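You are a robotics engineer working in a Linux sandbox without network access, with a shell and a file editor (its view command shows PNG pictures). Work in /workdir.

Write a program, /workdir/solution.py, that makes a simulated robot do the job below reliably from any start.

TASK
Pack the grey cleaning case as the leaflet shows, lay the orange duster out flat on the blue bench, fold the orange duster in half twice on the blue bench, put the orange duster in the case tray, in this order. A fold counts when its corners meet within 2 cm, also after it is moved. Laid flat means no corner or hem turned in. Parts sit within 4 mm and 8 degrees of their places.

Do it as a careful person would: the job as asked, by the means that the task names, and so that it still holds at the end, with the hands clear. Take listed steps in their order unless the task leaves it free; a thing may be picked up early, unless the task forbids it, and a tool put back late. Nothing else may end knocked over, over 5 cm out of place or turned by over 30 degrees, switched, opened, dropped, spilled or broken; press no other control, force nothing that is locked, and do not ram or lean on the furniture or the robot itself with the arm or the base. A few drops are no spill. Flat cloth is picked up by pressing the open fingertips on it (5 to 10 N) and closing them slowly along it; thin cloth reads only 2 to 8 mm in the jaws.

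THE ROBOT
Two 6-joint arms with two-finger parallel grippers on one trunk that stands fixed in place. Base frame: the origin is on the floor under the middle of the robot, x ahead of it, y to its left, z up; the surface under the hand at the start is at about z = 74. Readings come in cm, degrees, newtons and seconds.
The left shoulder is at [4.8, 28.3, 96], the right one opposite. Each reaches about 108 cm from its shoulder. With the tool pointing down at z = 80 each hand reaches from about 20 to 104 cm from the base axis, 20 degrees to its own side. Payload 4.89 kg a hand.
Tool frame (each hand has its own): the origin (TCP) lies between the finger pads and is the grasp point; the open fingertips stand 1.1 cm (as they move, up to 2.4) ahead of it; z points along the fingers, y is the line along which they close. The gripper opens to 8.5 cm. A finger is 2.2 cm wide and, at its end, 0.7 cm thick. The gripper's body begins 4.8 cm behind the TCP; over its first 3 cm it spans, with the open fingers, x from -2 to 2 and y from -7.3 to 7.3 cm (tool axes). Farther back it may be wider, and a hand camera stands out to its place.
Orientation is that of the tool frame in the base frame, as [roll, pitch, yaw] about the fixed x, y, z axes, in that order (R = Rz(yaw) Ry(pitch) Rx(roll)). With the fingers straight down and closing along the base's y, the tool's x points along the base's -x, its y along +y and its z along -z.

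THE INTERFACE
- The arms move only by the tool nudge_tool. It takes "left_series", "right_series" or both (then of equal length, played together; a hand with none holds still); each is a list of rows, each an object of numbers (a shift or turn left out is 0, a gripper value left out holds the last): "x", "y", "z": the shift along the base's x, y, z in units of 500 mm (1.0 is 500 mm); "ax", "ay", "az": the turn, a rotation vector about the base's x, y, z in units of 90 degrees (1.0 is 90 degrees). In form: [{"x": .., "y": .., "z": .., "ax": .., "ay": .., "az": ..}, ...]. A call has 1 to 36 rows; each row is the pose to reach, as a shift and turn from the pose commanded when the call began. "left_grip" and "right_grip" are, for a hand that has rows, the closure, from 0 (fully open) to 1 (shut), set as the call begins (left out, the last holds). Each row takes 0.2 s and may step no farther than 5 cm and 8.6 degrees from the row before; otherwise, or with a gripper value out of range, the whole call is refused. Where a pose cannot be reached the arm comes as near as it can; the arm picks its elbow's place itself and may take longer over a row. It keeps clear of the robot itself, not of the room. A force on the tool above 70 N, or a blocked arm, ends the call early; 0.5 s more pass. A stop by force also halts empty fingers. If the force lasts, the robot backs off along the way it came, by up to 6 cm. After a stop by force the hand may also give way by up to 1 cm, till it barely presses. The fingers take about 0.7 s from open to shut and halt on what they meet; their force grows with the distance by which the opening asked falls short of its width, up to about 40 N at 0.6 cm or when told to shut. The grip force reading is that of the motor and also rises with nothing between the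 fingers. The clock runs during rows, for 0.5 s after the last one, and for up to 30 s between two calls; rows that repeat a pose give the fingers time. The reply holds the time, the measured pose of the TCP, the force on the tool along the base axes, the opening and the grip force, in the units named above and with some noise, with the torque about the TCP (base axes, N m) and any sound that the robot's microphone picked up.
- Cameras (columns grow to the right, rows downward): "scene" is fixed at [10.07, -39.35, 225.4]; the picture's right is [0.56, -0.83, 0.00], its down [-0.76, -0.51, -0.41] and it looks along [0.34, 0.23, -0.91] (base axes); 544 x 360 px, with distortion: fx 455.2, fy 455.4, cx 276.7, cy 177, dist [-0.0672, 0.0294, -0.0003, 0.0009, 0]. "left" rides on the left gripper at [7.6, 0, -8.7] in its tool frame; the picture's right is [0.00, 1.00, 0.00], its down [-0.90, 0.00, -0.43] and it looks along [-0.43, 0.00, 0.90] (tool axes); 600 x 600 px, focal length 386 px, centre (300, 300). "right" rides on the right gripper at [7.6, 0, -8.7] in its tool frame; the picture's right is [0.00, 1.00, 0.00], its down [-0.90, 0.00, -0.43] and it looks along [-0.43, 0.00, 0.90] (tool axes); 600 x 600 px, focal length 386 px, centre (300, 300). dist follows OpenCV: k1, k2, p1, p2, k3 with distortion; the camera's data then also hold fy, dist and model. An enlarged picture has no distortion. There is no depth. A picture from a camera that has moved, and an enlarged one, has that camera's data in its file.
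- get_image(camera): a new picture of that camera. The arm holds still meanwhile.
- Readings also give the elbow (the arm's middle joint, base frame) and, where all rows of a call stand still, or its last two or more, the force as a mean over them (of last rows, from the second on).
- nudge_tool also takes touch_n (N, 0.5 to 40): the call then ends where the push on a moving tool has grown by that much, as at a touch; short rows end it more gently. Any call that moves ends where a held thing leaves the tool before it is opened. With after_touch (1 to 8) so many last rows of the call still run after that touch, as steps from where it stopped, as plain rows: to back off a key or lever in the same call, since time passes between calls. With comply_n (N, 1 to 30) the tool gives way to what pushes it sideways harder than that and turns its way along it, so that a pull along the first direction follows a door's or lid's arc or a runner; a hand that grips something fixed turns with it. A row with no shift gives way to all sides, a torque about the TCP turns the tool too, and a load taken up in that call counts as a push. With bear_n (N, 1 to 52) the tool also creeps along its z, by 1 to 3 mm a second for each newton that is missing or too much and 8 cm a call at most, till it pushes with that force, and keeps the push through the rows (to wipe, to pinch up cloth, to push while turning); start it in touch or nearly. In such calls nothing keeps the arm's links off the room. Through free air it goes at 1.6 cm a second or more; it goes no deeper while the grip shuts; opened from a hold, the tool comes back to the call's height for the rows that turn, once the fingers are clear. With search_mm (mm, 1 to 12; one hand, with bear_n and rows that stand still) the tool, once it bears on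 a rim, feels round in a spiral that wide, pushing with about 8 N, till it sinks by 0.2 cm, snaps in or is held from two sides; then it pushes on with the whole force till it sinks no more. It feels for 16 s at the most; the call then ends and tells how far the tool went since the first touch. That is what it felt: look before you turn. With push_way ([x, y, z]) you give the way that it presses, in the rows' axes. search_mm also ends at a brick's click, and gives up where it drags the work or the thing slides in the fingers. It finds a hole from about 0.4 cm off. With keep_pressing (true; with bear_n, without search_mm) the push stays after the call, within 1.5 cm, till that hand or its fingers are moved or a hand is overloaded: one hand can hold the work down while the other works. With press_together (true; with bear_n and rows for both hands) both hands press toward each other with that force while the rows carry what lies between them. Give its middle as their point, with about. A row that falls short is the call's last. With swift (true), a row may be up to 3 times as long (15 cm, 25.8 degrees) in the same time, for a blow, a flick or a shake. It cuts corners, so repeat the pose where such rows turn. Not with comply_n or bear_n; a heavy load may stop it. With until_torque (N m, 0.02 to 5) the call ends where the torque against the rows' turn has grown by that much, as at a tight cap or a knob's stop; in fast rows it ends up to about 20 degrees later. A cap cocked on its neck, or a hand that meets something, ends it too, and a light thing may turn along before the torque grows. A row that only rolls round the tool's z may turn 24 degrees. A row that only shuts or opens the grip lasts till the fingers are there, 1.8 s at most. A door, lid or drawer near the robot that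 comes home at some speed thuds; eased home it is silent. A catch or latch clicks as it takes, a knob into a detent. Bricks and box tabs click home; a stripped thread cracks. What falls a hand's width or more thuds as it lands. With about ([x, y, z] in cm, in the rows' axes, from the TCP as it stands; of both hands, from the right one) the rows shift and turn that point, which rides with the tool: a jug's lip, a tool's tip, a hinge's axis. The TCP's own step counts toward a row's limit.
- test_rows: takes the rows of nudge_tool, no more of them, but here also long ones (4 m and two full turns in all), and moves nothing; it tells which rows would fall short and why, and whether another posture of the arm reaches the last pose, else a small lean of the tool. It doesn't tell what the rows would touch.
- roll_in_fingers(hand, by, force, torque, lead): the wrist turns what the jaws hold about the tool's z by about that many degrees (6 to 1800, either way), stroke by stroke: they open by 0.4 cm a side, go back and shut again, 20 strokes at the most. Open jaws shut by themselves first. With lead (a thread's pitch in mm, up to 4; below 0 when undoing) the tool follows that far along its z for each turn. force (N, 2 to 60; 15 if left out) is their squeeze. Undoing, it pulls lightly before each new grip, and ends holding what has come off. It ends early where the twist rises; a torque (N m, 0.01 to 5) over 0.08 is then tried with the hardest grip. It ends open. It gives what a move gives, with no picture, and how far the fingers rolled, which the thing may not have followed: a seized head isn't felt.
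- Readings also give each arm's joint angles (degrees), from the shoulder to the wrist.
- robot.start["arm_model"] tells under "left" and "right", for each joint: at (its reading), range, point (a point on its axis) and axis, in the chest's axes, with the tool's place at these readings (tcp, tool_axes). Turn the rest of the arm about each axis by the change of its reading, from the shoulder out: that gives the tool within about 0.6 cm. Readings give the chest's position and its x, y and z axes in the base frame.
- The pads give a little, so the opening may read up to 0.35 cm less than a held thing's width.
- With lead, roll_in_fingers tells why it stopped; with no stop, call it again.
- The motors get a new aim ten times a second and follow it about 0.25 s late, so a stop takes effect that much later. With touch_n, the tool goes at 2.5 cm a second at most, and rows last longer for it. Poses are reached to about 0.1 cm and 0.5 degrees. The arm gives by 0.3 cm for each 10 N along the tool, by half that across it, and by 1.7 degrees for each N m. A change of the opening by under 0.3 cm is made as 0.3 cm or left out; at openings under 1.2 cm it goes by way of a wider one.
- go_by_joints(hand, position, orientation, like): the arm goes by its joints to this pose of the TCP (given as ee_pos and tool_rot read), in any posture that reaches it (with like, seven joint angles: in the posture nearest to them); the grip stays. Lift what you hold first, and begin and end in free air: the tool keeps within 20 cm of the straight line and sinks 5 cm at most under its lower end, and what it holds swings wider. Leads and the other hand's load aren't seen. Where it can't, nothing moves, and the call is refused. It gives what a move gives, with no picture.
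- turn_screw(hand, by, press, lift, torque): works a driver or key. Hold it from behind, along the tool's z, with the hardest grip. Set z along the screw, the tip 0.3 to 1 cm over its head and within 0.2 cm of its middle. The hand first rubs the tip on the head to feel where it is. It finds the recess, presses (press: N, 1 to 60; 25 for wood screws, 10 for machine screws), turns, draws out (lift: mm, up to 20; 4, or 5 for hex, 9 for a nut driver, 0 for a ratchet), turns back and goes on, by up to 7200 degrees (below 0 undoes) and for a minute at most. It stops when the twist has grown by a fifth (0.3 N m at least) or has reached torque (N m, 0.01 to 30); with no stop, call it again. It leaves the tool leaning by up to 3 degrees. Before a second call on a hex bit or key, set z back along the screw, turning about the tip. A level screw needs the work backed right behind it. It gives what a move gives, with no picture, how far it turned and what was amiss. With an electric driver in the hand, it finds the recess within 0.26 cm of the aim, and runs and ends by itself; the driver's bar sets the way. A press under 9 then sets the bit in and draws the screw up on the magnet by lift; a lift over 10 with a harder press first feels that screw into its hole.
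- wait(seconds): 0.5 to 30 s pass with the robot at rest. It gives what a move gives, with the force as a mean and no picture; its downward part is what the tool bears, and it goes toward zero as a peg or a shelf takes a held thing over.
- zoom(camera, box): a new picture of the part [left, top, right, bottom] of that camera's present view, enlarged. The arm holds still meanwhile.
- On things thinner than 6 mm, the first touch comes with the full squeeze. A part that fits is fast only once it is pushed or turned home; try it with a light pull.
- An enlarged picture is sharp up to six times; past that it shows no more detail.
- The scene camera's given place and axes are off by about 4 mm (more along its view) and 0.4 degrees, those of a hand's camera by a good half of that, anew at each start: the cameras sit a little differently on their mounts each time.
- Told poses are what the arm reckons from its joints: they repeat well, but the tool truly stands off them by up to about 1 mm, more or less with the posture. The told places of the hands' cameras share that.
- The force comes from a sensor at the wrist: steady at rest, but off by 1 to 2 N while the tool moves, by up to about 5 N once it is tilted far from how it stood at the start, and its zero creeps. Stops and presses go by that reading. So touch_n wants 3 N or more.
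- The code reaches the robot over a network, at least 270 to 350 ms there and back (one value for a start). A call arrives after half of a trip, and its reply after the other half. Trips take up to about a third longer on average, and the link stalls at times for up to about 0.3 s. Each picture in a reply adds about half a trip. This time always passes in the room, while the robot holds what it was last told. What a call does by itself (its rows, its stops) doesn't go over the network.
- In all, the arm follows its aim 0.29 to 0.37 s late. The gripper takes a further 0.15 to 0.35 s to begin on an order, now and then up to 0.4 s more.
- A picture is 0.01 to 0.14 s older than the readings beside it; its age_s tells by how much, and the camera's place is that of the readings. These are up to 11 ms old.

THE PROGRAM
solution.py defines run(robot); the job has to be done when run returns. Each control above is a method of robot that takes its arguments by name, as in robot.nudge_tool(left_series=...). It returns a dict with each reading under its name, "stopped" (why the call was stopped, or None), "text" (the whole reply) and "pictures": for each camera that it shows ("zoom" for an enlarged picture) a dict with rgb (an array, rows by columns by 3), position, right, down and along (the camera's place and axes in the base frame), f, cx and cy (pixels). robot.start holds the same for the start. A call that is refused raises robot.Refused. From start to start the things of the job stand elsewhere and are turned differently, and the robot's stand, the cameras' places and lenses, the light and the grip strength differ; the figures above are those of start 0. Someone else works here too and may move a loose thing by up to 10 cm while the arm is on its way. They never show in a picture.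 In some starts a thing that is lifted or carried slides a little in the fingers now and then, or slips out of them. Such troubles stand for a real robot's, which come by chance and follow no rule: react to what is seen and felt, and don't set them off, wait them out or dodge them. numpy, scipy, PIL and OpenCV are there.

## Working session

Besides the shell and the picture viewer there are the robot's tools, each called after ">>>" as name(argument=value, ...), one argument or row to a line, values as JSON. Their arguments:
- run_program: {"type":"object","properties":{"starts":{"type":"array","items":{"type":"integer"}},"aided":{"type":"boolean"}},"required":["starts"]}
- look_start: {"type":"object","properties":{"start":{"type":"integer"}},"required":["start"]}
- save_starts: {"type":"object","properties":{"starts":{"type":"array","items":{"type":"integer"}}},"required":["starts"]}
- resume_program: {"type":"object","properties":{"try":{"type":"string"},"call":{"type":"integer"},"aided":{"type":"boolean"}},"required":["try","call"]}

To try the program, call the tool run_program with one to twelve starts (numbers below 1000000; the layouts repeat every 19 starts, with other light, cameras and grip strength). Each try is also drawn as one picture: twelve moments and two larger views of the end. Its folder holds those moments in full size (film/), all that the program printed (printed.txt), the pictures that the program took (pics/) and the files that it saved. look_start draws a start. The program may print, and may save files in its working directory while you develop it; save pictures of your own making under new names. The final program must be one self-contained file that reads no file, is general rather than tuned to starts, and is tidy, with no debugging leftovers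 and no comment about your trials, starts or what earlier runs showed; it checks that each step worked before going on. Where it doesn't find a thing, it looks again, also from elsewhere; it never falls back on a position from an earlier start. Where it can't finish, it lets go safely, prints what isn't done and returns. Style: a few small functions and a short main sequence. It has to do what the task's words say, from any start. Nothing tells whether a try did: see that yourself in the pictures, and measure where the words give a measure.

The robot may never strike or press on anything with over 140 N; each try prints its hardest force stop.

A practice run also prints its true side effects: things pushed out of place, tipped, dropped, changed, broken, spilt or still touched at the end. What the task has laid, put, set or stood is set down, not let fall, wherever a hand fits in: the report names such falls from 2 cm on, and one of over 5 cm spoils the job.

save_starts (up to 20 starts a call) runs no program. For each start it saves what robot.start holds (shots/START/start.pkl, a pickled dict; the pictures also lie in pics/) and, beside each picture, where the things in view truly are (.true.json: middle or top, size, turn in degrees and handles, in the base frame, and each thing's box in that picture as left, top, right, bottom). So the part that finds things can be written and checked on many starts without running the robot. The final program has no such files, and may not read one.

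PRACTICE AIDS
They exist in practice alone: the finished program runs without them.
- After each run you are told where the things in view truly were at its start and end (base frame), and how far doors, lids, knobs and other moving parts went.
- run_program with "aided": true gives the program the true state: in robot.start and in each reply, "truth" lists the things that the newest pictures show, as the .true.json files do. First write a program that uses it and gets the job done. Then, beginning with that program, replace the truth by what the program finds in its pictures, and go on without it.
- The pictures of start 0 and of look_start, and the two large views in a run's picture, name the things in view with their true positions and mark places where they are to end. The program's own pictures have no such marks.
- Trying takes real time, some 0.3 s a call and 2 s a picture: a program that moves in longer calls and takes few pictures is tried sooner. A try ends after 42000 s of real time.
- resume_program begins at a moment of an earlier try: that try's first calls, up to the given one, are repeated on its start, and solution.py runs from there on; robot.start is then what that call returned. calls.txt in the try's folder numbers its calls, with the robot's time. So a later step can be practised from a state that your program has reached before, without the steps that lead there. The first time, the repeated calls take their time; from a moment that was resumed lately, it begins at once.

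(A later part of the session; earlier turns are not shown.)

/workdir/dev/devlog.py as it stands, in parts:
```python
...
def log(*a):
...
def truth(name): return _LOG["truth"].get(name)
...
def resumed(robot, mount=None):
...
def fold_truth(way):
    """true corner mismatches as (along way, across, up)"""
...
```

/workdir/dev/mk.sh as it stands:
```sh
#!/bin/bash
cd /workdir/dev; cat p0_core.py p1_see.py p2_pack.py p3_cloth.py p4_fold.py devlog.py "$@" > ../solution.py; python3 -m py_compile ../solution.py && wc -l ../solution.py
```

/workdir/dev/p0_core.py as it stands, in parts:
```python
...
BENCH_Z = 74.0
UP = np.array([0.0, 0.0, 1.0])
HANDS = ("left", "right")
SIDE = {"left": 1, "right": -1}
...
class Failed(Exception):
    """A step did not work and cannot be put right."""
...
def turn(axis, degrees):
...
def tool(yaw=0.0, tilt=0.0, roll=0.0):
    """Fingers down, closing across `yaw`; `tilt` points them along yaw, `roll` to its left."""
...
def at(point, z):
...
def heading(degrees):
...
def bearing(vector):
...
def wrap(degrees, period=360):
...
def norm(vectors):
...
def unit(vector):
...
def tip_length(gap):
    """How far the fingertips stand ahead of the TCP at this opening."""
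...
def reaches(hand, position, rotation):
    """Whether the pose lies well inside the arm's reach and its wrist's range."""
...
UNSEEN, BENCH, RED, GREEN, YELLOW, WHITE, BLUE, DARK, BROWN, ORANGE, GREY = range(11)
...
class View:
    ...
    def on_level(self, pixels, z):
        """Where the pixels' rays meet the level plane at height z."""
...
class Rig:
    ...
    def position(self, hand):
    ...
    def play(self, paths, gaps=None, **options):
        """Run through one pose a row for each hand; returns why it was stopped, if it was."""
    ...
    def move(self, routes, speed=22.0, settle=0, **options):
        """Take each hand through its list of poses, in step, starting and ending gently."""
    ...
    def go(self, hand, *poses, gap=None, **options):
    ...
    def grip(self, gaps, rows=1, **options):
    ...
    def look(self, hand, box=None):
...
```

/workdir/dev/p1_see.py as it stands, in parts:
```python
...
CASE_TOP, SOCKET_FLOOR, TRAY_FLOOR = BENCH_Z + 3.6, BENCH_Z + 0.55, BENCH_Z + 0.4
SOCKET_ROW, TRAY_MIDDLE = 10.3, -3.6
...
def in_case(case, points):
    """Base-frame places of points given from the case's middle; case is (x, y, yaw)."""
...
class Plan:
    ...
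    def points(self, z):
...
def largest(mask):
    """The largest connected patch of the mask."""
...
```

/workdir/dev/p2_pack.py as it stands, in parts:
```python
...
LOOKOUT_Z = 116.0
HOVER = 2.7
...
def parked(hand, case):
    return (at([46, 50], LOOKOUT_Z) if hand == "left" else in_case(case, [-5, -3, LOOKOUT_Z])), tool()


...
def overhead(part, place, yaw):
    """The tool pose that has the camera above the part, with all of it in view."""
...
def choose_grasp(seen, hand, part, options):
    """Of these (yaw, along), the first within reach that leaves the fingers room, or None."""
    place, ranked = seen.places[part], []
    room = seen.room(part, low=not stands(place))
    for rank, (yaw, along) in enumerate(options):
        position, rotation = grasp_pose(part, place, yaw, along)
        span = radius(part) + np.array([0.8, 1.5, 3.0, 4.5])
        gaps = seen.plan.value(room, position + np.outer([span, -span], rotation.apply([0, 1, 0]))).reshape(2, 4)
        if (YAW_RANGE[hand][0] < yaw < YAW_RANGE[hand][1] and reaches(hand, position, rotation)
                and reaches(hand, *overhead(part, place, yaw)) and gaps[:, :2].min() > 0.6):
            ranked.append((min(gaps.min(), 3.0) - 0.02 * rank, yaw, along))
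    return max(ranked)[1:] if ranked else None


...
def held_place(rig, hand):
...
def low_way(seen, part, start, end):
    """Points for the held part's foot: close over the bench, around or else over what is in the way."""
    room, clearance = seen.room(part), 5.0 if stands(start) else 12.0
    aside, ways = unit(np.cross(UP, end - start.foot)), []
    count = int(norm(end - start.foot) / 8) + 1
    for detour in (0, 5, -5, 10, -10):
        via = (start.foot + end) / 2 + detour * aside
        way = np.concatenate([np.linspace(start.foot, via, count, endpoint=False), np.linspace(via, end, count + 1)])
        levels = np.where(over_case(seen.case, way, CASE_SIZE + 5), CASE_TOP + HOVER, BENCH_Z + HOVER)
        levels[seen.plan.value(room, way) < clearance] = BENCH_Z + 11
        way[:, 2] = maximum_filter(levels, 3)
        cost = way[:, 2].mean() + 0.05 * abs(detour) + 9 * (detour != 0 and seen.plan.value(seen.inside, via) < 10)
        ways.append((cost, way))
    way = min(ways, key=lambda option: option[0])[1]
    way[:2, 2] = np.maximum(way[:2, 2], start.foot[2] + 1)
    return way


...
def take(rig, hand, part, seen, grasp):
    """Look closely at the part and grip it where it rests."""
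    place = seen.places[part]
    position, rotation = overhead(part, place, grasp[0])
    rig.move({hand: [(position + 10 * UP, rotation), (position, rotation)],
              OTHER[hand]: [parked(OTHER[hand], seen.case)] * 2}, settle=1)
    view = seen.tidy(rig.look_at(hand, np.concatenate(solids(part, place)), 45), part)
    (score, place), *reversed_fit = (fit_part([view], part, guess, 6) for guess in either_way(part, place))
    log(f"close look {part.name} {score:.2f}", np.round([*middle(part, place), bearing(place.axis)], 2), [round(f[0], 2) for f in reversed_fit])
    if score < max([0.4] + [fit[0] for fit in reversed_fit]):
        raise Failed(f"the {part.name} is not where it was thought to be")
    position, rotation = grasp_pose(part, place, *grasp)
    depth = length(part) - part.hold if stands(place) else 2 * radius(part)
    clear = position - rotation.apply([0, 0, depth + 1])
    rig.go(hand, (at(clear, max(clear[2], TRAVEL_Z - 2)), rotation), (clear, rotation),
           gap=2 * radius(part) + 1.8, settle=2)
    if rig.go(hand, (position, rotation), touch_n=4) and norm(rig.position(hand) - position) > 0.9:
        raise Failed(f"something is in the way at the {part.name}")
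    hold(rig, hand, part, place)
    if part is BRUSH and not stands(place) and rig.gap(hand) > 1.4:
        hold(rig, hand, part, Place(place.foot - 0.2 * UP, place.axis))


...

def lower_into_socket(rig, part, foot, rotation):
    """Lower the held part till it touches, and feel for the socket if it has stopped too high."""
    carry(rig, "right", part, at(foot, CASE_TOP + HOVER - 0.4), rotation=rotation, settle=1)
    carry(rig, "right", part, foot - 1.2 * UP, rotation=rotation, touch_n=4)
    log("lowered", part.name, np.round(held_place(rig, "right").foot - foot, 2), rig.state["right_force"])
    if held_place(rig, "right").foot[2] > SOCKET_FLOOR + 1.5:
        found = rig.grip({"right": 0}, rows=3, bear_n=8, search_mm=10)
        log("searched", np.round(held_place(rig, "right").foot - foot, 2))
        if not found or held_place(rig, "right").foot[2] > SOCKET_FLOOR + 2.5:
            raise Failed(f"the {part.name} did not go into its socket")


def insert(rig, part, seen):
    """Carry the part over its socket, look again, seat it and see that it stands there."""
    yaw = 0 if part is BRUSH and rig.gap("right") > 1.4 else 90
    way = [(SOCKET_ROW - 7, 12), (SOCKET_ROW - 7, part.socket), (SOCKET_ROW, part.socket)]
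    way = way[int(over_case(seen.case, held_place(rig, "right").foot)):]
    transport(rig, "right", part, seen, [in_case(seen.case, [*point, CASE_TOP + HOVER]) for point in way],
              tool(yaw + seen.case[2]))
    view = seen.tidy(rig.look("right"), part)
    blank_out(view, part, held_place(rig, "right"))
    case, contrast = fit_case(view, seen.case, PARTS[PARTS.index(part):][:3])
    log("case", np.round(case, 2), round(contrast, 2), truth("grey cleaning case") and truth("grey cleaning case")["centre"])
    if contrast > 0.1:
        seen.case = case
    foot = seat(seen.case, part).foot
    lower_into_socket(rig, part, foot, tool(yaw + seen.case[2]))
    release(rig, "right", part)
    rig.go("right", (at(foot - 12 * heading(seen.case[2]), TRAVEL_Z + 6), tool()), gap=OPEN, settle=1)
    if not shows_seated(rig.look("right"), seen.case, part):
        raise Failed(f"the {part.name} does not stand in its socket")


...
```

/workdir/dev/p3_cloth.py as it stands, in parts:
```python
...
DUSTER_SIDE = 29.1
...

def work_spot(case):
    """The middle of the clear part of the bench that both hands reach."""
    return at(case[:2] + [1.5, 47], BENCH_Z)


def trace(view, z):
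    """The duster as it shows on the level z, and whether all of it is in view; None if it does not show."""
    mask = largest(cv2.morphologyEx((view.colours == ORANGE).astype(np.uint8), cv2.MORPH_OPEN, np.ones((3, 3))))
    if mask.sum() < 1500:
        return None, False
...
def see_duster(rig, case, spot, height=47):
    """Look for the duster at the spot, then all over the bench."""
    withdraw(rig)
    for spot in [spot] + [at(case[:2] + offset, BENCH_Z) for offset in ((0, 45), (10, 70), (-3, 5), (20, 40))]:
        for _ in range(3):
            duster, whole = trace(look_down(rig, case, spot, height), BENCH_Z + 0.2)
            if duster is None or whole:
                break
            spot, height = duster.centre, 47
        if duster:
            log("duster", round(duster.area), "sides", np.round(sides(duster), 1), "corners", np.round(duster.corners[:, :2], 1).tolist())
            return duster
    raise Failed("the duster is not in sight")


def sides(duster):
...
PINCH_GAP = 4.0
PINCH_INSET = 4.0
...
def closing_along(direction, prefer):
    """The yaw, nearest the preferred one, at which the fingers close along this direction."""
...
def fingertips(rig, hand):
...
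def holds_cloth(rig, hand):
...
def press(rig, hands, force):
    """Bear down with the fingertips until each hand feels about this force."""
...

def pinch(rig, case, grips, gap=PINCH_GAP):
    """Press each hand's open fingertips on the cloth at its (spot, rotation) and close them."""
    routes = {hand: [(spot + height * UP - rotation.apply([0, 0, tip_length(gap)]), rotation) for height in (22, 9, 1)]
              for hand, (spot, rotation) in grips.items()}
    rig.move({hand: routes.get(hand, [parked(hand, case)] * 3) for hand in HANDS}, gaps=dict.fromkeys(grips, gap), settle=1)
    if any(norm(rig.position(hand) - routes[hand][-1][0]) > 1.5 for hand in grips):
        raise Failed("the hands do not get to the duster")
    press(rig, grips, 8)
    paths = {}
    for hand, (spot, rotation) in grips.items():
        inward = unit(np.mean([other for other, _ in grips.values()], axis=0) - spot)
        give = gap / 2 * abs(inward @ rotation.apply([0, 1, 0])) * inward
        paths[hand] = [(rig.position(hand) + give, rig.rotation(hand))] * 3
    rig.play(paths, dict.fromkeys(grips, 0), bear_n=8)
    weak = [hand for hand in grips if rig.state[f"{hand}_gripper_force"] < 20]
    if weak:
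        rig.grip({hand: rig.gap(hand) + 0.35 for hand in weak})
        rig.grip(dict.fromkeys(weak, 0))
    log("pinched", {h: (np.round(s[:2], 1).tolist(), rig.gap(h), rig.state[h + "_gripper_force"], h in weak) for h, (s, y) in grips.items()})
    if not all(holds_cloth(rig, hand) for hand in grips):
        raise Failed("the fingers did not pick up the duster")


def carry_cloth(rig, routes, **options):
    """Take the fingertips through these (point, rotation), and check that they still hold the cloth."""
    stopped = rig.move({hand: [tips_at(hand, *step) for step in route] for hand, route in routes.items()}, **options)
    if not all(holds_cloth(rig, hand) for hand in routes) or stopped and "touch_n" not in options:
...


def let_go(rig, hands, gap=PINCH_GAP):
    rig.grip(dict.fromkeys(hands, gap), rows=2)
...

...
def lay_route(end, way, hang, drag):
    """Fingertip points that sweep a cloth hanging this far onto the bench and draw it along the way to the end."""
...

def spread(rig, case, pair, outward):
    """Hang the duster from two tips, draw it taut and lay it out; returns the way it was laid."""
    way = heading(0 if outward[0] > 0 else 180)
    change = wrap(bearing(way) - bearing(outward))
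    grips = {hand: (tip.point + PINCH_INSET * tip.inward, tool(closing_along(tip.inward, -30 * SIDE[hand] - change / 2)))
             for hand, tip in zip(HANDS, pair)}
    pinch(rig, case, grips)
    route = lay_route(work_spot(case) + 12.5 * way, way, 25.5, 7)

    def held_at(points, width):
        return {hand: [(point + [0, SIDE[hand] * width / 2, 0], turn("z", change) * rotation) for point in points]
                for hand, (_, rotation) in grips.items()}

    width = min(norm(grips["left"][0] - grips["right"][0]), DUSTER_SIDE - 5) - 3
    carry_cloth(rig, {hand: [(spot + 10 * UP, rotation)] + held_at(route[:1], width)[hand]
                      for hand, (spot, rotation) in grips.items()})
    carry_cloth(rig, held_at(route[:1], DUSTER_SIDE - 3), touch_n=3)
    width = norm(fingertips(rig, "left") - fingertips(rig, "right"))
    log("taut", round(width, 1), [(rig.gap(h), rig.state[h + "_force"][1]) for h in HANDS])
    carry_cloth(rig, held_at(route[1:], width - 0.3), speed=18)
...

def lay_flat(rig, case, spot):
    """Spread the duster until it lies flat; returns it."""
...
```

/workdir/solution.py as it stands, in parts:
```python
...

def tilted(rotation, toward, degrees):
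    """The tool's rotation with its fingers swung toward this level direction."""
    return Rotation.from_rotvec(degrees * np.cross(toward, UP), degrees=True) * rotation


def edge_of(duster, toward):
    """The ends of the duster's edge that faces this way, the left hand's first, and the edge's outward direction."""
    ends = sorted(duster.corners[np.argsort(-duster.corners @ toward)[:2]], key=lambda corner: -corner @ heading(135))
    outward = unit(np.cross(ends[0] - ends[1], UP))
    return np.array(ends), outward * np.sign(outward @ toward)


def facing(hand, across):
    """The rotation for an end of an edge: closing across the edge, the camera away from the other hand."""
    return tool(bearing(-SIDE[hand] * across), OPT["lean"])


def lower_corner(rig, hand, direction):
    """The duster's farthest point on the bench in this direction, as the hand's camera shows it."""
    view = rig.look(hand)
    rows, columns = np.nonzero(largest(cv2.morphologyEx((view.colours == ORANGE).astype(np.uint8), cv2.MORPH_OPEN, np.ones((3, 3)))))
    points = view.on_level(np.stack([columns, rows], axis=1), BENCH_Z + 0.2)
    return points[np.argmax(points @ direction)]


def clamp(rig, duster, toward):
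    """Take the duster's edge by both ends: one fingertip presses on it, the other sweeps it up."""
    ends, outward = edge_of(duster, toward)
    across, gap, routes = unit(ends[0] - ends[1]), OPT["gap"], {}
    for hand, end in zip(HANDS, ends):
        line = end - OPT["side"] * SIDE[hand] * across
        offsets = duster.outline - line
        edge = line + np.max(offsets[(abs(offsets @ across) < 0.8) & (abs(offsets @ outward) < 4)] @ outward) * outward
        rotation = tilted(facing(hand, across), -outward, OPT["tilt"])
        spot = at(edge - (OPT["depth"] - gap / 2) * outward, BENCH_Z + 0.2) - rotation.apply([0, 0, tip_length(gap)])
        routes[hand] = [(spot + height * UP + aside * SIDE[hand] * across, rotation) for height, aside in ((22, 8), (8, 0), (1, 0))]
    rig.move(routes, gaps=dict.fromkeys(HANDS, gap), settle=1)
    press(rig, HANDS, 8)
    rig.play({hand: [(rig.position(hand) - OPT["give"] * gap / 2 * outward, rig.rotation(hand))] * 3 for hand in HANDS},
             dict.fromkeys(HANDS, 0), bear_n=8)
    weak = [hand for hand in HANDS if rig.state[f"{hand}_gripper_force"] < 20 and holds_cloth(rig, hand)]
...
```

```bash
cd /workdir; grep -A12 -E "^#(111|112) " runs/007_start9/texts.txt | grep -E "^#" | cut -c1-420; grep -E "^#(83|84|85|86|87|88|89|90|104) " runs/007_start10/texts.txt | cut -c1-420; echo; for r in runs/007_start*; do echo $r $(grep -E "searched|lowered" $r/log.txt | grep -B1 searched | sed -E 's/^\[[^]]*\]//' | tr -d '\n' | cut -c1-330); done; python3 - <<'E'
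import json
for run,name,lo,hi in (('007_start9','dusting brush',96,130),('007_start10','swab tube',66,106)):
    last=None
    for l in open(f'/workdir/runs/{run}/truth.jsonl'):
        n,ts=json.loads(l)
        if lo<=n<=hi:
            o=[(t['name'][:5],t['centre'],{k:v for k,v in t.items() if k not in('name','centre','box','size','corners')}) for t in ts if t['name'] in(name,'grey cleaning case')]
            o=[(a,b,list(c.values())) for a,b,c in o]
            if o!=last and o: print(n,o)
            last=o
E
```

```text
#111 clock: 276.3
#112 clock: 295.9
#83 clock: 203.8
#84 clock: 223.3
#85 clock: 228.0
#86 clock: 229.4
#87 clock: 231.3
#88 clock: 233.4
#89 clock: 235.2
#90 clock: 238.8
#104 clock: 267.5

runs/007_start0 lowered swab tube [ 0.05 -0. 2.9 ] [-0.2, 0.0, -0.8] searched [-0.61 -0.03 0.04]
runs/007_start1 lowered dusting brush [ 0.01 -0.01 2.86] [-0.4, -0.4, -0.4] searched [-0.08 -0.08 -0.02]-- lowered dial oil vial [-0.01 -0.02 2.82] [-0.7, 0.0, -0.5] searched [-0.56 0.08 -0.02]
runs/007_start10 lowered swab tube [0.06 0. 2.75] [0.1, 0.3, -0.8] searched [ 0.09 0.68 -0.02]
runs/007_start11 lowered dusting brush [ 0.04 -0.06 2.7 ] [1.5, -0.9, -1.3] searched [-0.53 -0.07 -0.14]
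runs/007_start13 lowered dial oil vial [0.02 0.02 2.86] [0.3, -0.4, -0.1] searched [-0.56 0.07 -0.05] lowered dial oil vial [0.04 0.02 2.9 ] [0.4, -0.6, -0.2] searched [ 0.09 0.67 -0.02] lowered dial oil vial [ 0.01 -0. 3.01] [0.9, 0.0, 1.1] searched [0.19 0.42 0.02]
runs/007_start15 lowered swab tube [ 0.07 -0.02 2.92] [-1.5, 0.7, 0.3] searched [ 0.06 -0.14 0.06]
runs/007_start3 lowered dusting brush [ 0.04 -0.01 2.61] [0.7, 0.2, -0.3] searched [ 0.1 0.6 -0.23]
runs/007_start4
runs/007_start5 lowered swab tube [ 0.08 -0.03 2.92] [-0.3, -0.1, -0.5] searched [-0.51 0.05 0.37]-- lowered dusting brush [-0. -0.01 3.05] [-0.2, 0.1, -1.3] searched [0.14 0.59 0.18]
runs/007_start6
runs/007_start8 lowered dusting brush [-0.01 0.02 2.23] [0.2, 0.3, 0.8] searched [-0.64 0.03 1.6 ] lowered dusting brush [0.06 0.07 2.36] [0.4, -0.1, -0.4] searched [-0.56 0.03 -0.45] lowered dusting brush [0.02 0.02 2.55] [0.8, 0.1, 1.0] searched [-0.24 -0.08 -0.44]
runs/007_start9 lowered dusting brush [0.01 0.05 2.96] [-0.7, 0.3, 0.1] searched [-0.56 -0.01 0.11]
96 [('dusti', [36.9, 19.3, 74.8], [-76.0, 90, [73.9, 75.7]]), ('grey ', [48.3, -39.0, 75.8], [-90.0, 0, [74.0, 77.6]])]
99 [('dusti', [36.8, 19.2, 74.8], [-95.0, 90, [73.9, 75.7]]), ('grey ', [48.3, -39.0, 75.8], [-90.0, 0, [74.0, 77.6]])]
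100 [('dusti', [48.0, -16.9, 85.1], [-93.0, 89, [84.2, 86.0]]), ('grey ', [48.3, -39.0, 75.8], [-90.0, 0, [74.0, 77.6]])]
101 [('dusti', [48.0, -15.2, 89.2], [-90.0, 44, [84.3, 94.2]]), ('grey ', [48.3, -39.0, 75.8], [-90.0, 0, [74.0, 77.6]])]
102 [('dusti', [48.0, -15.2, 89.2], [-90.0, 45, [84.3, 94.2]]), ('grey ', [48.3, -39.0, 75.8], [-90.0, 0, [74.0, 77.6]])]
104 [('dusti', [48.0, -15.2, 89.2], [-90.0, 44, [84.3, 94.2]]), ('grey ', [48.3, -39.0, 75.8], [-90.0, 0, [74.0, 77.6]])]
105 [('dusti', [47.9, -15.2, 89.2], [-90.0, 44, [84.3, 94.2]]), ('grey ', [48.3, -39.0, 75.8], [-90.0, 0, [74.0, 77.6]])]
107 [('dusti', [48.0, -10.9, 90.9], [-90.0, 1, [84.8, 97.0]]), ('grey ', [48.3, -39.0, 75.8], [-90.0, 0, [74.0, 77.6]])]
108 [('dusti', [58.6, -42.1, 86.3], [-90.0, 1, [80.2, 92.4]]), ('grey ', [48.3, -39.0, 75.8], [-90.0, 0, [74.0, 77.6]])]
110 [('dusti', [58.7, -42.1, 85.9], [-90.0, 0, [79.8, 92.0]]), ('grey ', [48.3, -39.0, 75.8], [-90.0, 0, [74.0, 77.6]])]
111 [('dusti', [58.6, -42.1, 83.5], [-90.0, 0, [77.4, 89.6]]), ('grey ', [48.3, -39.0, 75.8], [-90.0, 0, [74.0, 77.6]])]
112 [('dusti', [58.1, -42.1, 80.7], [-90.0, 0, [74.6, 86.8]]), ('grey ', [47.9, -38.9, 75.8], [-90.0, 0, [74.0, 77.6]])]
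113 [('dusti', [41.8, -31.7, 85.0], [-121.0, 33, [79.4, 90.7]]), ('grey ', [47.7, -38.7, 75.8], [-90.0, 0, [74.0, 77.6]])]
114 [('dusti', [41.9, -31.3, 84.8], [-121.0, 33, [79.2, 90.5]]), ('grey ', [47.7, -38.7, 75.8], [-90.0, 0, [74.0, 77.6]])]
115 [('dusti', [39.3, -35.7, 75.0], [152.0, 90, [74.4, 75.6]]), ('grey ', [47.7, -38.7, 75.8], [-90.0, 0, [74.0, 77.6]])]
117 [('dusti', [39.3, -35.7, 75.0], [152.0, 90, [74.4, 75.6]])]
121 [('dusti', [39.3, -35.7, 75.0], [152.0, 90, [74.4, 75.6]]), ('grey ', [47.7, -38.7, 75.8], [-90.0, 0, [74.0, 77.6]])]
66 [('swab ', [64.2, -5.4, 75.3], [3.0, 89, [73.5, 77.1]])]
67 [('swab ', [64.2, -5.4, 75.3], [3.0, 89, [73.5, 77.1]]), ('grey ', [63.3, -29.0, 75.8], [-90.0, 0, [74.0, 77.6]])]
71 [('swab ', [64.3, -5.4, 75.3], [2.0, 89, [73.6, 77.0]]), ('grey ', [63.3, -29.0, 75.8], [-90.0, 0, [74.0, 77.6]])]
72 [('swab ', [64.0, -5.5, 85.0], [2.0, 89, [83.2, 86.7]]), ('grey ', [63.3, -29.0, 75.8], [-90.0, 0, [74.0, 77.6]])]
73 [('swab ', [64.1, -4.2, 88.1], [66.0, 44, [83.8, 92.4]]), ('grey ', [63.3, -29.0, 75.8], [-90.0, 0, [74.0, 77.6]])]
76 [('swab ', [64.0, -4.2, 88.1], [66.0, 44, [83.8, 92.4]]), ('grey ', [63.3, -29.0, 75.8], [-90.0, 0, [74.0, 77.6]])]
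77 [('swab ', [64.0, -4.2, 88.1], [66.0, 44, [83.7, 92.4]]), ('grey ', [63.3, -29.0, 75.8], [-90.0, 0, [74.0, 77.6]])]
78 [('swab ', [64.0, -4.1, 88.1], [66.0, 44, [83.7, 92.4]]), ('grey ', [63.3, -29.0, 75.8], [-90.0, 0, [74.0, 77.6]])]
79 [('swab ', [64.0, -1.1, 89.5], [72.0, 1, [85.0, 93.9]]), ('grey ', [63.3, -29.0, 75.8], [-90.0, 0, [74.0, 77.6]])]
80 [('swab ', [73.6, -24.0, 84.7], [73.0, 1, [80.3, 89.2]]), ('grey ', [63.3, -29.0, 75.8], [-90.0, 0, [74.0, 77.6]])]
82 [('swab ', [73.7, -23.9, 84.4], [73.0, 1, [79.9, 88.8]]), ('grey ', [63.3, -29.0, 75.8], [-90.0, 0, [74.0, 77.6]])]
83 [('swab ', [73.7, -23.9, 81.8], [73.0, 1, [77.4, 86.2]]), ('grey ', [63.3, -29.0, 75.8], [-90.0, 0, [74.0, 77.6]])]
84 [('swab ', [73.7, -23.3, 79.0], [75.0, 1, [74.6, 83.4]]), ('grey ', [63.2, -28.2, 75.8], [-91.0, 0, [74.0, 77.6]])]
85 [('swab ', [64.8, -5.3, 81.4], [-20.0, 13, [76.7, 86.0]]), ('grey ', [63.6, -17.1, 75.8], [-77.0, 0, [74.0, 77.6]])]
86 [('swab ', [64.8, -5.3, 81.3], [-20.0, 13, [76.7, 86.0]]), ('grey ', [63.6, -17.1, 75.8], [-77.0, 0, [74.0, 77.6]])]
87 [('swab ', [65.8, -26.2, 75.7], [118.0, 89, [73.8, 77.7]]), ('grey ', [63.6, -17.0, 75.8], [-77.0, 0, [74.0, 77.6]])]
88 [('swab ', [62.8, -19.7, 75.7], [113.0, 89, [74.2, 77.2]]), ('grey ', [63.6, -17.0, 75.8], [-77.0, 0, [74.0, 77.6]])]
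93 [('swab ', [62.8, -19.7, 75.7], [113.0, 89, [74.2, 77.2]])]
96 [('swab ', [62.8, -19.7, 75.7], [113.0, 89, [74.2, 77.2]]), ('grey ', [63.6, -17.0, 75.8], [-77.0, 0, [74.0, 77.6]])]
```

```bash
cd /workdir; t() { awk -v a="$2" -v b="$3" '/^#[0-9]+ /{n=substr($1,2)+0} n>=a&&n<=b' runs/$1/texts.txt | grep -vE "^(left|right)_(joint|elbow|wrist)|chest" | grep -vE "^$4" | tr '\n' ' ' | sed 's/ #/\n#/g' | cut -c1-520; echo; }; t 007_start10 84 84 left; t 007_start10 102 104 right; t 007_start9 127 129 right; python3 - <<'E'
import json
for run,name,lo,hi in (('007_start10','swab tube',100,108),):
    for l in open(f'/workdir/runs/{run}/truth.jsonl'):
        n,ts=json.loads(l)
        if lo<=n<=hi: print(n,[(t['centre']) for t in ts if t['name']==name],end=' ')
E
grep -nE "get_image|zoom" runs/007_start9/calls.txt | sed -n '1,3p' | cut -c1-150; ls runs/007_start9/pics | grep png | tr '\n' ' ' | cut -c1-900
```

```text
#84 clock: 223.3 right_ee_pos: [73.79, -23.13, 83.06] right_tool_rot: [179.7, 0.2, -89.8] right_force: [-4.2, -0.5, 7.1] right_mean force: [-0.04, -0.14, 6.79] right_finger_gap: 2.64 right_gripper_force: 29.7 right joints allow a turn about the tool's z of: [260.0, -90.0] the right tool went since the first touch: [0.11, 0.65, -0.04] 

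#102 clock: 264.0 left_ee_pos: [65.55, -11.56, 101.99] left_tool_rot: [179.9, 0.3, -157.2] left_force: [0.4, -0.1, -0.4] left_finger_gap: 4.52 left_gripper_force: 0.1 left hand out of reach, approached as far as the arm can: row 1 (row 1: the arm would meet the other arm; short by 1.1 cm and 1.0 degrees) left joints allow a turn about the tool's z of: [230.0, -120.0]
#103 clock: 265.2 left_ee_pos: [65.55, -11.56, 102.0] left_tool_rot: [179.9, 0.3, -157.2] left_force: [0.2, -0.5, -0.5] left_finger_gap: 4.52 left_gripper_force: 0.1 left hand out of reach, approached as far as the arm can: row 1 (row 1: the arm would meet the other arm; short by 1.7 cm and 1.0 degrees) left joints allow a turn about the tool's z of: [230.0, -120.0]
#104 clock: 267.5 left_ee_pos: [65.54, -11.56, 102.0] left_tool_rot: [179.9, 0.3, -157.2] left_force: [0.1, -0.3, -0.5] left_mean force: [0.16, -0.36, -0.47] left_finger_gap: 0.0 left_gripper_force: 22.8 left joints allow a turn about the tool's z of: [230.0, -120.0] 

#127 clock: 328.7 left_ee_pos: [38.29, -32.65, 100.64] left_tool_rot: [-179.8, -0.3, 77.3] left_force: [0.2, 0.3, 0.0] left_finger_gap: 3.34 left_gripper_force: 0.2 left hand out of reach, approached as far as the arm can: row 2 (row 2: the arm would meet the other arm; short by 4.0 cm and 2.0 degrees) left joints allow a turn about the tool's z of: [130.0, -220.0]
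#128 clock: 330.0 left_ee_pos: [38.34, -32.57, 100.44] left_tool_rot: [-179.8, -0.3, 77.3] left_force: [0.3, 0.0, 0.4] left_finger_gap: 3.34 left_gripper_force: 0.0 left hand out of reach, approached as far as the arm can: row 1 (row 1: the arm would meet the other arm; short by 1.3 cm and 0.0 degrees) left joints allow a turn about the tool's z of: [130.0, -220.0]
#129 clock: 332.0 left_ee_pos: [38.33, -32.57, 100.43] left_tool_rot: [-179.8, -0.3, 77.3] left_force: [0.3, -0.2, 0.2] left_mean force: [0.19, -0.02, 0.16] left_finger_gap: 0.0 left_gripper_force: 21.3 left joints allow a turn about the tool's z of: [130.0, -220.0] 

100 [[62.8, -19.7, 75.7]] 101 [[62.8, -19.7, 75.7]] 102 [[62.8, -19.7, 75.7]] 103 [[62.8, -19.7, 75.7]] 104 [[62.8, -19.7, 75.7]] 105 [[62.8, -19.7, 75.7]] 106 [[62.8, -19.7, 75.7]] 107 [[62.8, -19.7, 75.7]] 108 [[62.8, -19.7, 75.7]] 2:2 3.1 s get_image
4:4 8.0 s zoom
6:6 12.0 s zoom
000_left.png 000_right.png 000_scene.png 002_right.png 005_zoom.png 007_zoom.png 010_zoom.png 012_zoom.png 016_left.png 017_right.png 020_zoom.png 034_left.png 035_right.png 038_zoom.png 048_left.png 049_right.png 053_zoom.png 071_right.png 078_right.png 081_left.png 082_right.png 085_zoom.png 091_right.png 098_right.png 100_left.png 101_right.png 104_zoom.png 110_right.png 117_right.png 119_left.png 120_right.png 122_zoom.png 138_right.png 148_left.png 149_right.png 153_right.png 155_right.png 157_zoom.png 163_left.png 164_right.png 167_right.png 169_right.png 172_zoom.png 177_left.png 178_right.png 182_right.png 184_right.png 186_zoom.png 192_left.png 193_right.png 196_right.png 198_right.png 200_zoom.png 206_left.png 207_right.png 210_right.png 212_right.png 214_zoom.png 220_left.png 221_right.png 223_left.png 224_right.png 228_right.png 230_right.png 232_zoom.png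 235_left.png 236_rig
```

```bash
cd /workdir; python3 - <<'E'
import re,glob,collections
C=collections.defaultdict(list);S=collections.defaultdict(list);F=collections.Counter();L=collections.defaultdict(list)
for f in glob.glob('runs/007_start*/log.txt')+glob.glob('runs/008_start*/log.txt'):
    ls=open(f).read().split('\n'); c=None
    for l in ls:
        m=re.search(r'\] case \[.*?\] (-?[\d.]+) ',l)
        if m: c=float(m[1])
        m=re.search(r'lowered (.*?) \[',l)
        if m: C[m[1]].append(c)
        m=re.search(r'seated (.*?) ([\d.]+)$',l)
        if m: S[m[1]].append(float(m[2]))
        m=re.search(r'close look (.*?) (-?[\d.]+) ',l)
        if m: L[m[1]].append(float(m[2]))
        m=re.search(r'FAILED: ([a-z ]*)',l)
        if m: F[m[1]]+=1
for k in C: print(k,'contrast',sorted(C[k])[:5],'seated',sorted(S[k])[:5],'close',sorted(L[k])[:6])
for k,v in F.most_common(): print(v,k)
E
grep -E "^\[" runs/007_start8/log.txt | grep -E "brush|FAIL" | grep -v find | sed -E 's/^\[[0-9]+s (#[0-9]+) r[0-9]+\]/\1/' | cut -c1-110 | head -40
```

```text
contact cleaner can contrast [0.24, 0.24, 0.24, 0.24, 0.24] seated [0.0, 0.83, 0.83, 0.85, 0.86] close [0.51, 0.66, 0.74, 0.75, 0.77, 0.78]
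swab tube contrast [0.21, 0.22, 0.22, 0.22, 0.22] seated [0.89, 0.89, 0.93, 0.94, 0.97] close [0.73, 0.77, 0.77, 0.78, 0.78, 0.78]
polish jar contrast [0.2, 0.21, 0.21, 0.21, 0.21] seated [0.4, 0.4, 0.42, 0.42, 0.42] close [0.84, 0.87, 0.88, 0.89, 0.96, 0.96]
dusting brush contrast [0.27, 0.27, 0.28, 0.28, 0.28] seated [0.0, 0.96, 1.0, 1.0, 1.0] close [0.38, 0.39, 0.39, 0.49, 0.5, 0.5]
spirit bottle contrast [0.16, 0.19, 0.19, 0.19, 0.19] seated [0.83, 0.85, 0.92, 0.92, 0.93] close [0.75, 0.83, 0.84, 0.85, 0.9, 0.93]
dial oil vial contrast [0.0, 0.16, 0.17, 0.17, 0.17] seated [0.17, 0.33, 0.35, 0.43, 0.43] close [0.63, 0.65, 0.66, 0.66, 0.68, 0.69]
11 the fingers did not pick up the duster
10 the duster slipped out of the fingers
9 the left hand missed the swab tube 
8 the left hand missed the dusting brush 
5 the dusting brush did not go into its socket 
3 the dial oil vial did not go into its socket 
3 the dusting brush is not where it was thought to be 
3 the swab tube did not go into its socket 
3 the polish jar did not get where it was carried 
2 the contact cleaner can did not get where it was carried 
2 the dusting brush did not get where it was carried 
2 the left hand missed the dial oil vial 
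1 the swab tube did not get where it was carried 
1 the dusting brush does not stand in its socket 
1 the dusting brush slipped out of the left hand 
1 the contact cleaner can does not stand in its socket 
1 the contact cleaner can is not where it was thought to be 
1 the dial oil vial is no longer where it was 
#53 FAILED: the polish jar did not get where it was carried 0.0 8.51
#63 FAILED: the polish jar did not get where it was carried 8.51 0.0
#115 close look dusting brush 0.86 [ 65.71  30.37  74.8  -78.5 ] [np.float64(0.48)]
#130 lowered dusting brush [-0.01  0.02  2.23] [0.2, 0.3, 0.8]
#135 seated dusting brush 0.00
#135 FAILED: the dusting brush does not stand in its socket 3.19 8.48
#140 close look dusting brush 0.57 [ 73.56 -55.09  74.8  -81.13] [np.float64(0.33)]
#145 FAILED: the dusting brush did not get where it was carried 8.51 0.0
#156 close look dusting brush 0.57 [ 67.4  -42.5   75.4   -3.49] [np.float64(0.26)]
#175 close look dusting brush 0.59 [ 68.02 -14.6   75.1  -90.73] [np.float64(0.36)]
#181 FAILED: the dusting brush slipped out of the left hand 0.0 4.03
#187 close look dusting brush 0.61 [ 74.12 -15.17  74.8  -58.88] [np.float64(0.36)]
#201 close look dusting brush 0.57 [ 68.16 -15.02  74.8  -86.44] [np.float64(0.3)]
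#206 FAILED: the dusting brush did not get where it was carried 0.0 8.48
#212 close look dusting brush 0.59 [  69.07  -13.64   74.8  -101.13] [np.float64(0.33)]
#228 lowered dusting brush [0.06 0.07 2.36] [0.4, -0.1, -0.4]
#229 FAILED: the dusting brush did not go into its socket 3.19 1.65
#244 close look dusting brush 0.59 [  63.22  -17.88   74.5  -146.3 ] [np.float64(0.35)]
#260 lowered dusting brush [0.02 0.02 2.55] [0.8, 0.1, 1.0]
#265 seated dusting brush 1.00
#333 FAILED: the fingers did not pick up the duster
#342 FAILED: the duster slipped out of the fingers
```

```bash
cd /workdir/dev; cp p4_fold.py old_edge1.txt; cp p3_cloth.py old_p3.txt; python3 - <<'E'
s=open('p2_pack.py').read()
def rep(a,b):
    global s
    assert a in s, a
    s=s.replace(a,b)
rep('in_case(case, [-5, -3, LOOKOUT_Z])), tool()','in_case(case, [-8, -22, LOOKOUT_Z])), tool()')
rep('''    if rig.go(hand, (position, rotation), touch_n=4) and norm(rig.position(hand) - position) > 0.9:
''','''    rig.go(hand, (position, rotation), touch_n=4)
    if norm(rig.position(hand) - position) > 0.9:
''')
rep('''and reaches(hand, *overhead(part, place, yaw)) and gaps[:, :2].min() > 0.6):''','''and reaches(hand, *overhead(part, place, yaw)) and gaps[:, :2].min() > 0.6
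                and (hand == "right" or position[1] > seen.case[1])):''')
rep('''    way[:2, 2] = np.maximum(way[:2, 2], start.foot[2] + 1)
    return way
''','''    way[:2, 2] = np.maximum(way[:2, 2], start.foot[2] + 1)
    return way[[0, *range(len(way))]]
''')
a=s.index("def lower_into_socket"); b=s.index("def insert")
s=s[:a]+'''def lower_into_socket(rig, part, foot, rotation):
    """Lower the held part till it touches, feel for the socket if it has stopped too high; returns where its foot is."""
    carry(rig, "right", part, at(foot, CASE_TOP + HOVER - 0.4), rotation=rotation, settle=1)
    carry(rig, "right", part, foot - 1.2 * UP, rotation=rotation, touch_n=4)
    touched = held_place(rig, "right").foot[2]
    log("lowered", part.name, np.round(held_place(rig, "right").foot - foot, 2), rig.state["right_force"])
    if touched > SOCKET_FLOOR + 1.2:
        rig.grip({"right": 0}, rows=3, bear_n=8, search_mm=10)
        log("searched", np.round(held_place(rig, "right").foot - foot, 2))
        if held_place(rig, "right").foot[2] > max(SOCKET_FLOOR + 1.2, touched - 2.2):
            raise Failed(f"the {part.name} did not go into its socket")
    return held_place(rig, "right").foot


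'''+s[b:]
rep('''    lower_into_socket(rig, part, foot, tool(yaw + seen.case[2]))
''','''    seen.case = seen.case + at(lower_into_socket(rig, part, foot, tool(yaw + seen.case[2])) - foot, 0)
''')
open('p2_pack.py','w').write(s)

s=open('p3_cloth.py').read()
rep('''def work_spot(case):
    """The middle of the clear part of the bench that both hands reach."""
    return at(case[:2] + [1.5, 47], BENCH_Z)
''','''def work_spot(case):
    """The middle of the clear part of the bench that both hands reach."""
    return at([case[0] + 1, max(case[1] + 47, 10)], BENCH_Z)


def front_edge(case):
    """The point of the bench's front edge before the work spot."""
    return work_spot(case) - [18.2, 0, 0]
''')
a=s.index("def pinch"); b=s.index("def carry_cloth")
s=s[:a]+'''def pinch(rig, case, grips, gap=PINCH_GAP):
    """Press each hand's open fingertips on the cloth at its (spot, rotation) and close them."""
    inward = {hand: unit(np.mean([other for other, _ in grips.values()], axis=0) - spot) for hand, (spot, _) in grips.items()}
    routes = {hand: [(spot + height * UP - aside * inward[hand] - rotation.apply([0, 0, tip_length(gap)]), rotation)
                     for height, aside in ((22, 6), (9, 0), (1, 0))] for hand, (spot, rotation) in grips.items()}
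    rig.move({hand: routes.get(hand, [parked(hand, case)] * 3) for hand in HANDS}, gaps=dict.fromkeys(grips, gap), settle=1)
    if any(norm(rig.position(hand) - routes[hand][-1][0]) > 1.5 for hand in grips):
        raise Failed("the hands do not get to the duster")
    press(rig, grips, 8)
    give = {hand: gap / 2 * abs(way @ rig.rotation(hand).apply([0, 1, 0])) * way for hand, way in inward.items()}
    rig.play({hand: [(rig.position(hand) + give[hand], rig.rotation(hand))] * 3 for hand in grips}, dict.fromkeys(grips, 0), bear_n=8)
    weak = [hand for hand in grips if rig.state[f"{hand}_gripper_force"] < 20]
    if weak:
        rig.grip({hand: rig.gap(hand) + 0.35 for hand in weak})
        rig.grip(dict.fromkeys(weak, 0))
    log("pinched", {h: (np.round(s[:2], 1).tolist(), rig.gap(h), rig.state[h + "_gripper_force"], h in weak) for h, (s, y) in grips.items()})
    if not all(holds_cloth(rig, hand) for hand in grips):
        raise Failed("the fingers did not pick up the duster")


'''+s[b:]
rep('''def let_go(rig''','''def tilted(rotation, toward, degrees):
    """The tool's rotation with its fingers swung toward this level direction."""
    return Rotation.from_rotvec(degrees * np.cross(toward, UP), degrees=True) * rotation


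class Hem:
    """An edge of the duster that both hands have just pinched; `line` is the bearing from the right hand to the left."""

    def __init__(self, rig):
        left, right = (fingertips(rig, hand) for hand in HANDS)
        self.rig, self.middle, self.width, self.line = rig, (left + right) / 2, norm(left - right), bearing(left - right)
        self.line = 90 + wrap(self.line - 90)
        self.rotations = {hand: turn("z", -self.line) * rig.rotation(hand) for hand in HANDS}

    def carry(self, points, lines=None, tilts=0, **options):
        """Take the edge's middle through these points; `tilts` point the fingers toward the robot."""
        steps = list(zip(points, *(np.broadcast_to(values, len(points)) for values in (self.line if lines is None else lines, tilts))))
        carry_cloth(self.rig, {hand: [(point + SIDE[hand] * self.width / 2 * heading(line),
                                       tilted(turn("z", line) * rotation, heading(line + 90), tilt)) for point, line, tilt in steps]
                               for hand, rotation in self.rotations.items()}, **options)
        self.middle, self.line = steps[-1][:2]

    def lift(self, top):
        """Lift the edge to this point, turning it square to the robot on the way."""
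        shares = np.linspace(0.2, 1, 5)
        self.carry(self.middle + np.outer(shares, top - self.middle) + np.outer(1 - shares, 6 * UP),
                   np.linspace(self.line, 90, len(shares)))

    def draw_taut(self, slack):
        self.width = DUSTER_SIDE - 1
        self.carry([self.middle], touch_n=3)
        self.width = norm(fingertips(self.rig, "left") - fingertips(self.rig, "right")) - slack
        log("taut", round(self.width + slack, 1), [(self.rig.gap(h), self.rig.state[h + "_force"][1]) for h in HANDS], corner_span())

    def draw_over(self, edge, hang):
        """Let the duster hang before the bench's edge and draw it up over it, which smooths it."""
        self.carry([edge + [-5, 0, hang + 2], edge + [-5, 0, 4]], settle=1)
        self.carry([edge + [hang + 3, 0, 2.5]], speed=12)


def let_go(rig''')
a=s.index("def spread"); b=s.index("def lay_flat")
s=s[:a]+'''def spread(rig, case, pair, outward):
    """Hang the duster from two tips, draw it taut and lay it out; returns the way it was laid."""
    way = heading(0 if outward[0] > 0 else 180)
    change, hang = wrap(bearing(way) - bearing(outward)), DUSTER_SIDE - 3.5
    pinch(rig, case, {hand: (tip.point + PINCH_INSET * tip.inward, tool(closing_along(tip.inward, -30 * SIDE[hand] - change / 2)))
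                      for hand, tip in zip(HANDS, pair)})
    hem = Hem(rig)
    hem.width = min(hem.width, DUSTER_SIDE - 7)
    route = lay_route(work_spot(case) + 12.5 * way, way, hang, 7)
    hem.lift(route[0] if way[0] < 0 else work_spot(case) + [-10, 0, hang + 4])
    hem.draw_taut(0.4)
    if way[0] > 0:
        hem.draw_over(front_edge(case), hang + 1)
    hem.carry(route[1:] if way[0] < 0 else route[-1:], speed=18)
    let_go(rig, HANDS)
    return way


'''+s[b:]
rep('''            log("duster", round(duster.area), "sides", np.round(sides(duster), 1), "corners", np.round(duster.corners[:, :2], 1).tolist())
''','''            log("duster", round(duster.area), "sides", np.round(sides(duster), 1), np.round(norm(duster.corners[:2] - duster.corners[2:]), 1), brief_truth())
''')
open('p3_cloth.py','w').write(s)
open('devlog.py','a').write('''
def brief_truth():
    t = truth("orange duster")
    return t and ("open", t["lies_open"], "z", [round(c[2] - 74, 1) for c in t["own_corners"]], round(t["top_z"] - 74, 1))

def corner_span():
    t = truth("orange duster")
    if not t: return
    c = np.array(t["own_corners"]); c = c[np.argsort(-c[:, 2])]
    return round(float(norm(c[0] - c[1])), 1)

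def corners_from(point):
    t = truth("orange duster")
    return t and [np.round(c - point, 1).tolist() for c in np.array(t["own_corners"]) if norm(c - point) < 14]
''')
E
cat > p4_fold.py <<'E'


# ---------------------------------------------------------------- folding

# How an edge is pinched: the fingers' opening, how far in from the edge and from the side, and the hands' lean.
Bite = namedtuple("Bite", "gap depth side lean tilt")
OPT = dict(slack=0.5, tip=30, force=4, open=1.0, land=0.0, extra=0.0)


def corner_toward(points, outward, sideways):
    """Where the two edges of the cloth that face these ways meet."""
    near = points[norm(points - points[np.argmax(points @ (outward + sideways))]) < 3.5]
    return at((near @ outward).max() * outward + (near @ sideways).max() * sideways, BENCH_Z)


def take_edge(rig, case, duster, toward, bite):
    """Pinch both ends of the edge that faces this way; returns it and its outward direction."""
    first, second = duster.corners[np.argsort(-duster.corners @ toward)[:2]]
    across = unit(first - second) * np.sign((first - second) @ heading(135))
    outward = np.cross(across, UP) * np.sign(np.cross(across, UP) @ toward)
    grips = {}
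    for hand in HANDS:
        sideways = SIDE[hand] * across
        spot = corner_toward(duster.outline, outward, sideways) - (bite.depth - bite.gap / 2) * outward - bite.side * sideways
        grips[hand] = spot + 0.3 * UP, tilted(tool(bearing(-sideways), bite.lean), -outward, bite.tilt)
    pinch(rig, case, grips, bite.gap)
    return Hem(rig), outward


def lower_corner(rig, hand, level):
    """The corner of the duster's lower half below this hand."""
    view = rig.look(hand)
    rows, columns = np.nonzero(largest(cv2.morphologyEx((view.colours == ORANGE).astype(np.uint8), cv2.MORPH_OPEN, np.ones((3, 3)))))
    return corner_toward(view.on_level(np.stack([columns, rows], axis=1), level), heading(180), heading(90 * SIDE[hand]))


def lay_edge(rig, hem, end, line, bite):
    """Lay the held edge down; the opening fingers, pressed on it, draw the pinched ridge out."""
    hem.carry([end + [0.5, 0, 3.3], end + 1.1 * UP, end + 0.8 * UP], line, [OPT["tip"], OPT["tip"], 0], speed=8, settle=1)
    log("held", [(rig.gap(h), corners_from(fingertips(rig, h))) for h in HANDS])
    press(rig, HANDS, OPT["force"])
    gap = bite.gap + OPT["open"]
    rig.play({hand: [(rig.position(hand) + share * (gap / 2 + OPT["extra"]) * heading(line + 90), rig.rotation(hand)) for share in (0.4, 0.8, 1, 1)]
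              for hand in HANDS}, dict.fromkeys(HANDS, gap), bear_n=OPT["force"])
    rig.move({hand: [(rig.position(hand) + offset, rig.rotation(hand)) for offset in (8 * UP, [0, 8 * SIDE[hand], 20])] for hand in HANDS})


def fold(rig, case, duster, toward, bite):
    """Hang the duster from the edge that faces this way, draw it onto the bench and lay the held half back over it."""
    hem, outward = take_edge(rig, case, duster, toward, bite)
    hang, edge, wide = DUSTER_SIDE - bite.depth, front_edge(case), hem.width > DUSTER_SIDE / 2
    hem.lift(at(hem.middle - 0.4 * hang * outward, BENCH_Z + hang + 2))
    log("lifted", round(hem.width, 1), [rig.gap(h) for h in HANDS])
    if wide:
        hem.draw_taut(OPT["slack"])
    hem.draw_over(edge, hang)
    reach = (hang - bite.depth) / 2
    hem.carry([edge + [3 + bite.depth + reach * (1 + np.cos(angle)), 0, 0.8 * reach * np.sin(angle) + 1]
               for angle in np.radians([35, 60, 90, 115])], speed=12, settle=1)
    left, right = (lower_corner(rig, hand, BENCH_Z + (0.2 if wide else 0.5)) for hand in HANDS)
    log("lower", np.round(left[0] - edge[0], 1), np.round(right[0] - edge[0], 1), round(norm(left - right), 1), corners_from(left)[:2], corners_from(right)[:1])
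    line = bearing(left - right)
    centre = (left + right) / 2 if wide else left - (hem.width / 2 + bite.side) * heading(line)
    lay_edge(rig, hem, centre + (bite.depth + OPT["land"]) * heading(line - 90), line, bite)


def stow(rig, case, duster, bite, middle):
    """Take the folded duster by its open edge and lay it in the tray."""
    hem, outward = take_edge(rig, case, duster, heading(180), bite)
    hang = DUSTER_SIDE / 2 - bite.depth
    hem.lift(hem.middle + [hang / 2, 0, hang + 7])
    log("lifted", round(hem.width, 1), [rig.gap(h) for h in HANDS], corners_from(fingertips(rig, "left")))
    end = middle + [bite.depth - DUSTER_SIDE / 4, 0, 0]
    hem.carry([end + [hang + 2, 0, height] for height in (hang + 7, hang - 1)], speed=18)
    lay_edge(rig, hem, end, 90, bite)
E
cat > x3.py <<'E'

B1, B2, B3 = Bite(3.0, 5.2, 1.5, 5, 0), Bite(4.0, 6.2, 1.7, 10, 0), Bite(5.0, 4.6, 1.7, 10, 7)
def run(robot):
    rig = resumed(robot, [0.08, -0.011, -0.168, 0.229, 0.14, 0.066]); case = np.array([58.33, -33.54, 0])
    duster = see_duster(rig, case, work_spot(case))
    fold(rig, case, duster, heading(180), B1)
    duster = see_duster(rig, case, work_spot(case) - [8, 0, 0], 38); fold_truth(heading(180))
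    fold(rig, case, duster, heading(-90), B2)
    duster = see_duster(rig, case, duster.centre, 28); fold_truth(heading(180))
    stow(rig, case, duster, B3, in_case(case, [TRAY_MIDDLE, 2, TRAY_FLOOR]))
    duster = see_duster(rig, case, in_case(case, [TRAY_MIDDLE, 0, TRAY_FLOOR]), 28); fold_truth(heading(180))
E
./mk.sh x3.py
cat > /tmp/fl.sh <<'E'
#!/bin/bash
sed -n '/\] duster /,$p' /workdir/runs/$1/log.txt | sed -E 's/ r[0-9]+\]/]/; s/^\[[0-9]+s (#[0-9]+)\]/\1/; s/np.float64//g' | tr -d "'," | cut -c1-${2:-230}
E
```

```text
1454 ../solution.py
```

>>> resume_program(
  try="008_start3",
  call=267,
  aided=true,
)

```text
start 3: the program ran to its end; ended at 842 s after 57 calls; force stops 0; side effects: none; picture: runs/027_start3/film.png
truly, at the start (base frame, cm): contact cleaner can middle [49.1, 33.6, 80.2], turned -89.0 degrees; swab tube middle [44.9, 0.9, 78.4], turned 133.0 degrees; polish jar middle [57.0, 7.4, 76.7], turned 74.0 degrees; dusting brush middle [56.8, 24.8, 74.8], turned -117.0 degrees; spirit bottle middle [50.3, 40.6, 78.1], turned 8.0 degrees; dial oil vial middle [51.6, 16.1, 77.9], turned -91.0 degrees; orange duster middle [69.6, 23.5, 76.1], its own corners [[65.3, 21.3, 74.1], [71.4, 15.5, 74.1], [63.8, 23.5, 74.7], [72.0, 34.8, 74.1]], 23% lying open; blue bench top [74.8, -3.5, 74.0], turned -90.0 degrees; case tray top [54.7, -34.0, 74.4], turned -90.0 degrees; grey cleaning case middle [58.3, -34.0, 75.8], turned -90.0 degrees; leaflet middle [87.1, -39.0, 87.3], turned -87.0 degrees
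truly, at the end (base frame, cm): contact cleaner can middle [63.5, -23.8, 80.8], turned 58.0 degrees; swab tube middle [63.5, -28.2, 79.0], turned 124.0 degrees; polish jar middle [63.6, -32.6, 77.4], turned 77.0 degrees; dusting brush middle [63.7, -36.7, 80.7], turned -89.0 degrees; spirit bottle middle [63.8, -40.2, 78.7], turned 9.0 degrees; dial oil vial middle [63.8, -43.8, 78.5], turned 79.0 degrees; orange duster middle [53.8, -25.4, 75.7], its own corners [[46.7, -26.9, 75.3], [46.6, -26.0, 74.5], [57.3, -13.1, 74.8], [57.8, -13.3, 74.1]], 29% lying open; blue bench top [74.8, -3.5, 74.0], turned -90.0 degrees; case tray top [49.7, -33.6, 74.4], turned -89.0 degrees; grey cleaning case middle [53.3, -33.5, 75.8], turned -89.0 degrees; leaflet middle [87.1, -39.0, 87.3], turned -87.0 degrees
```

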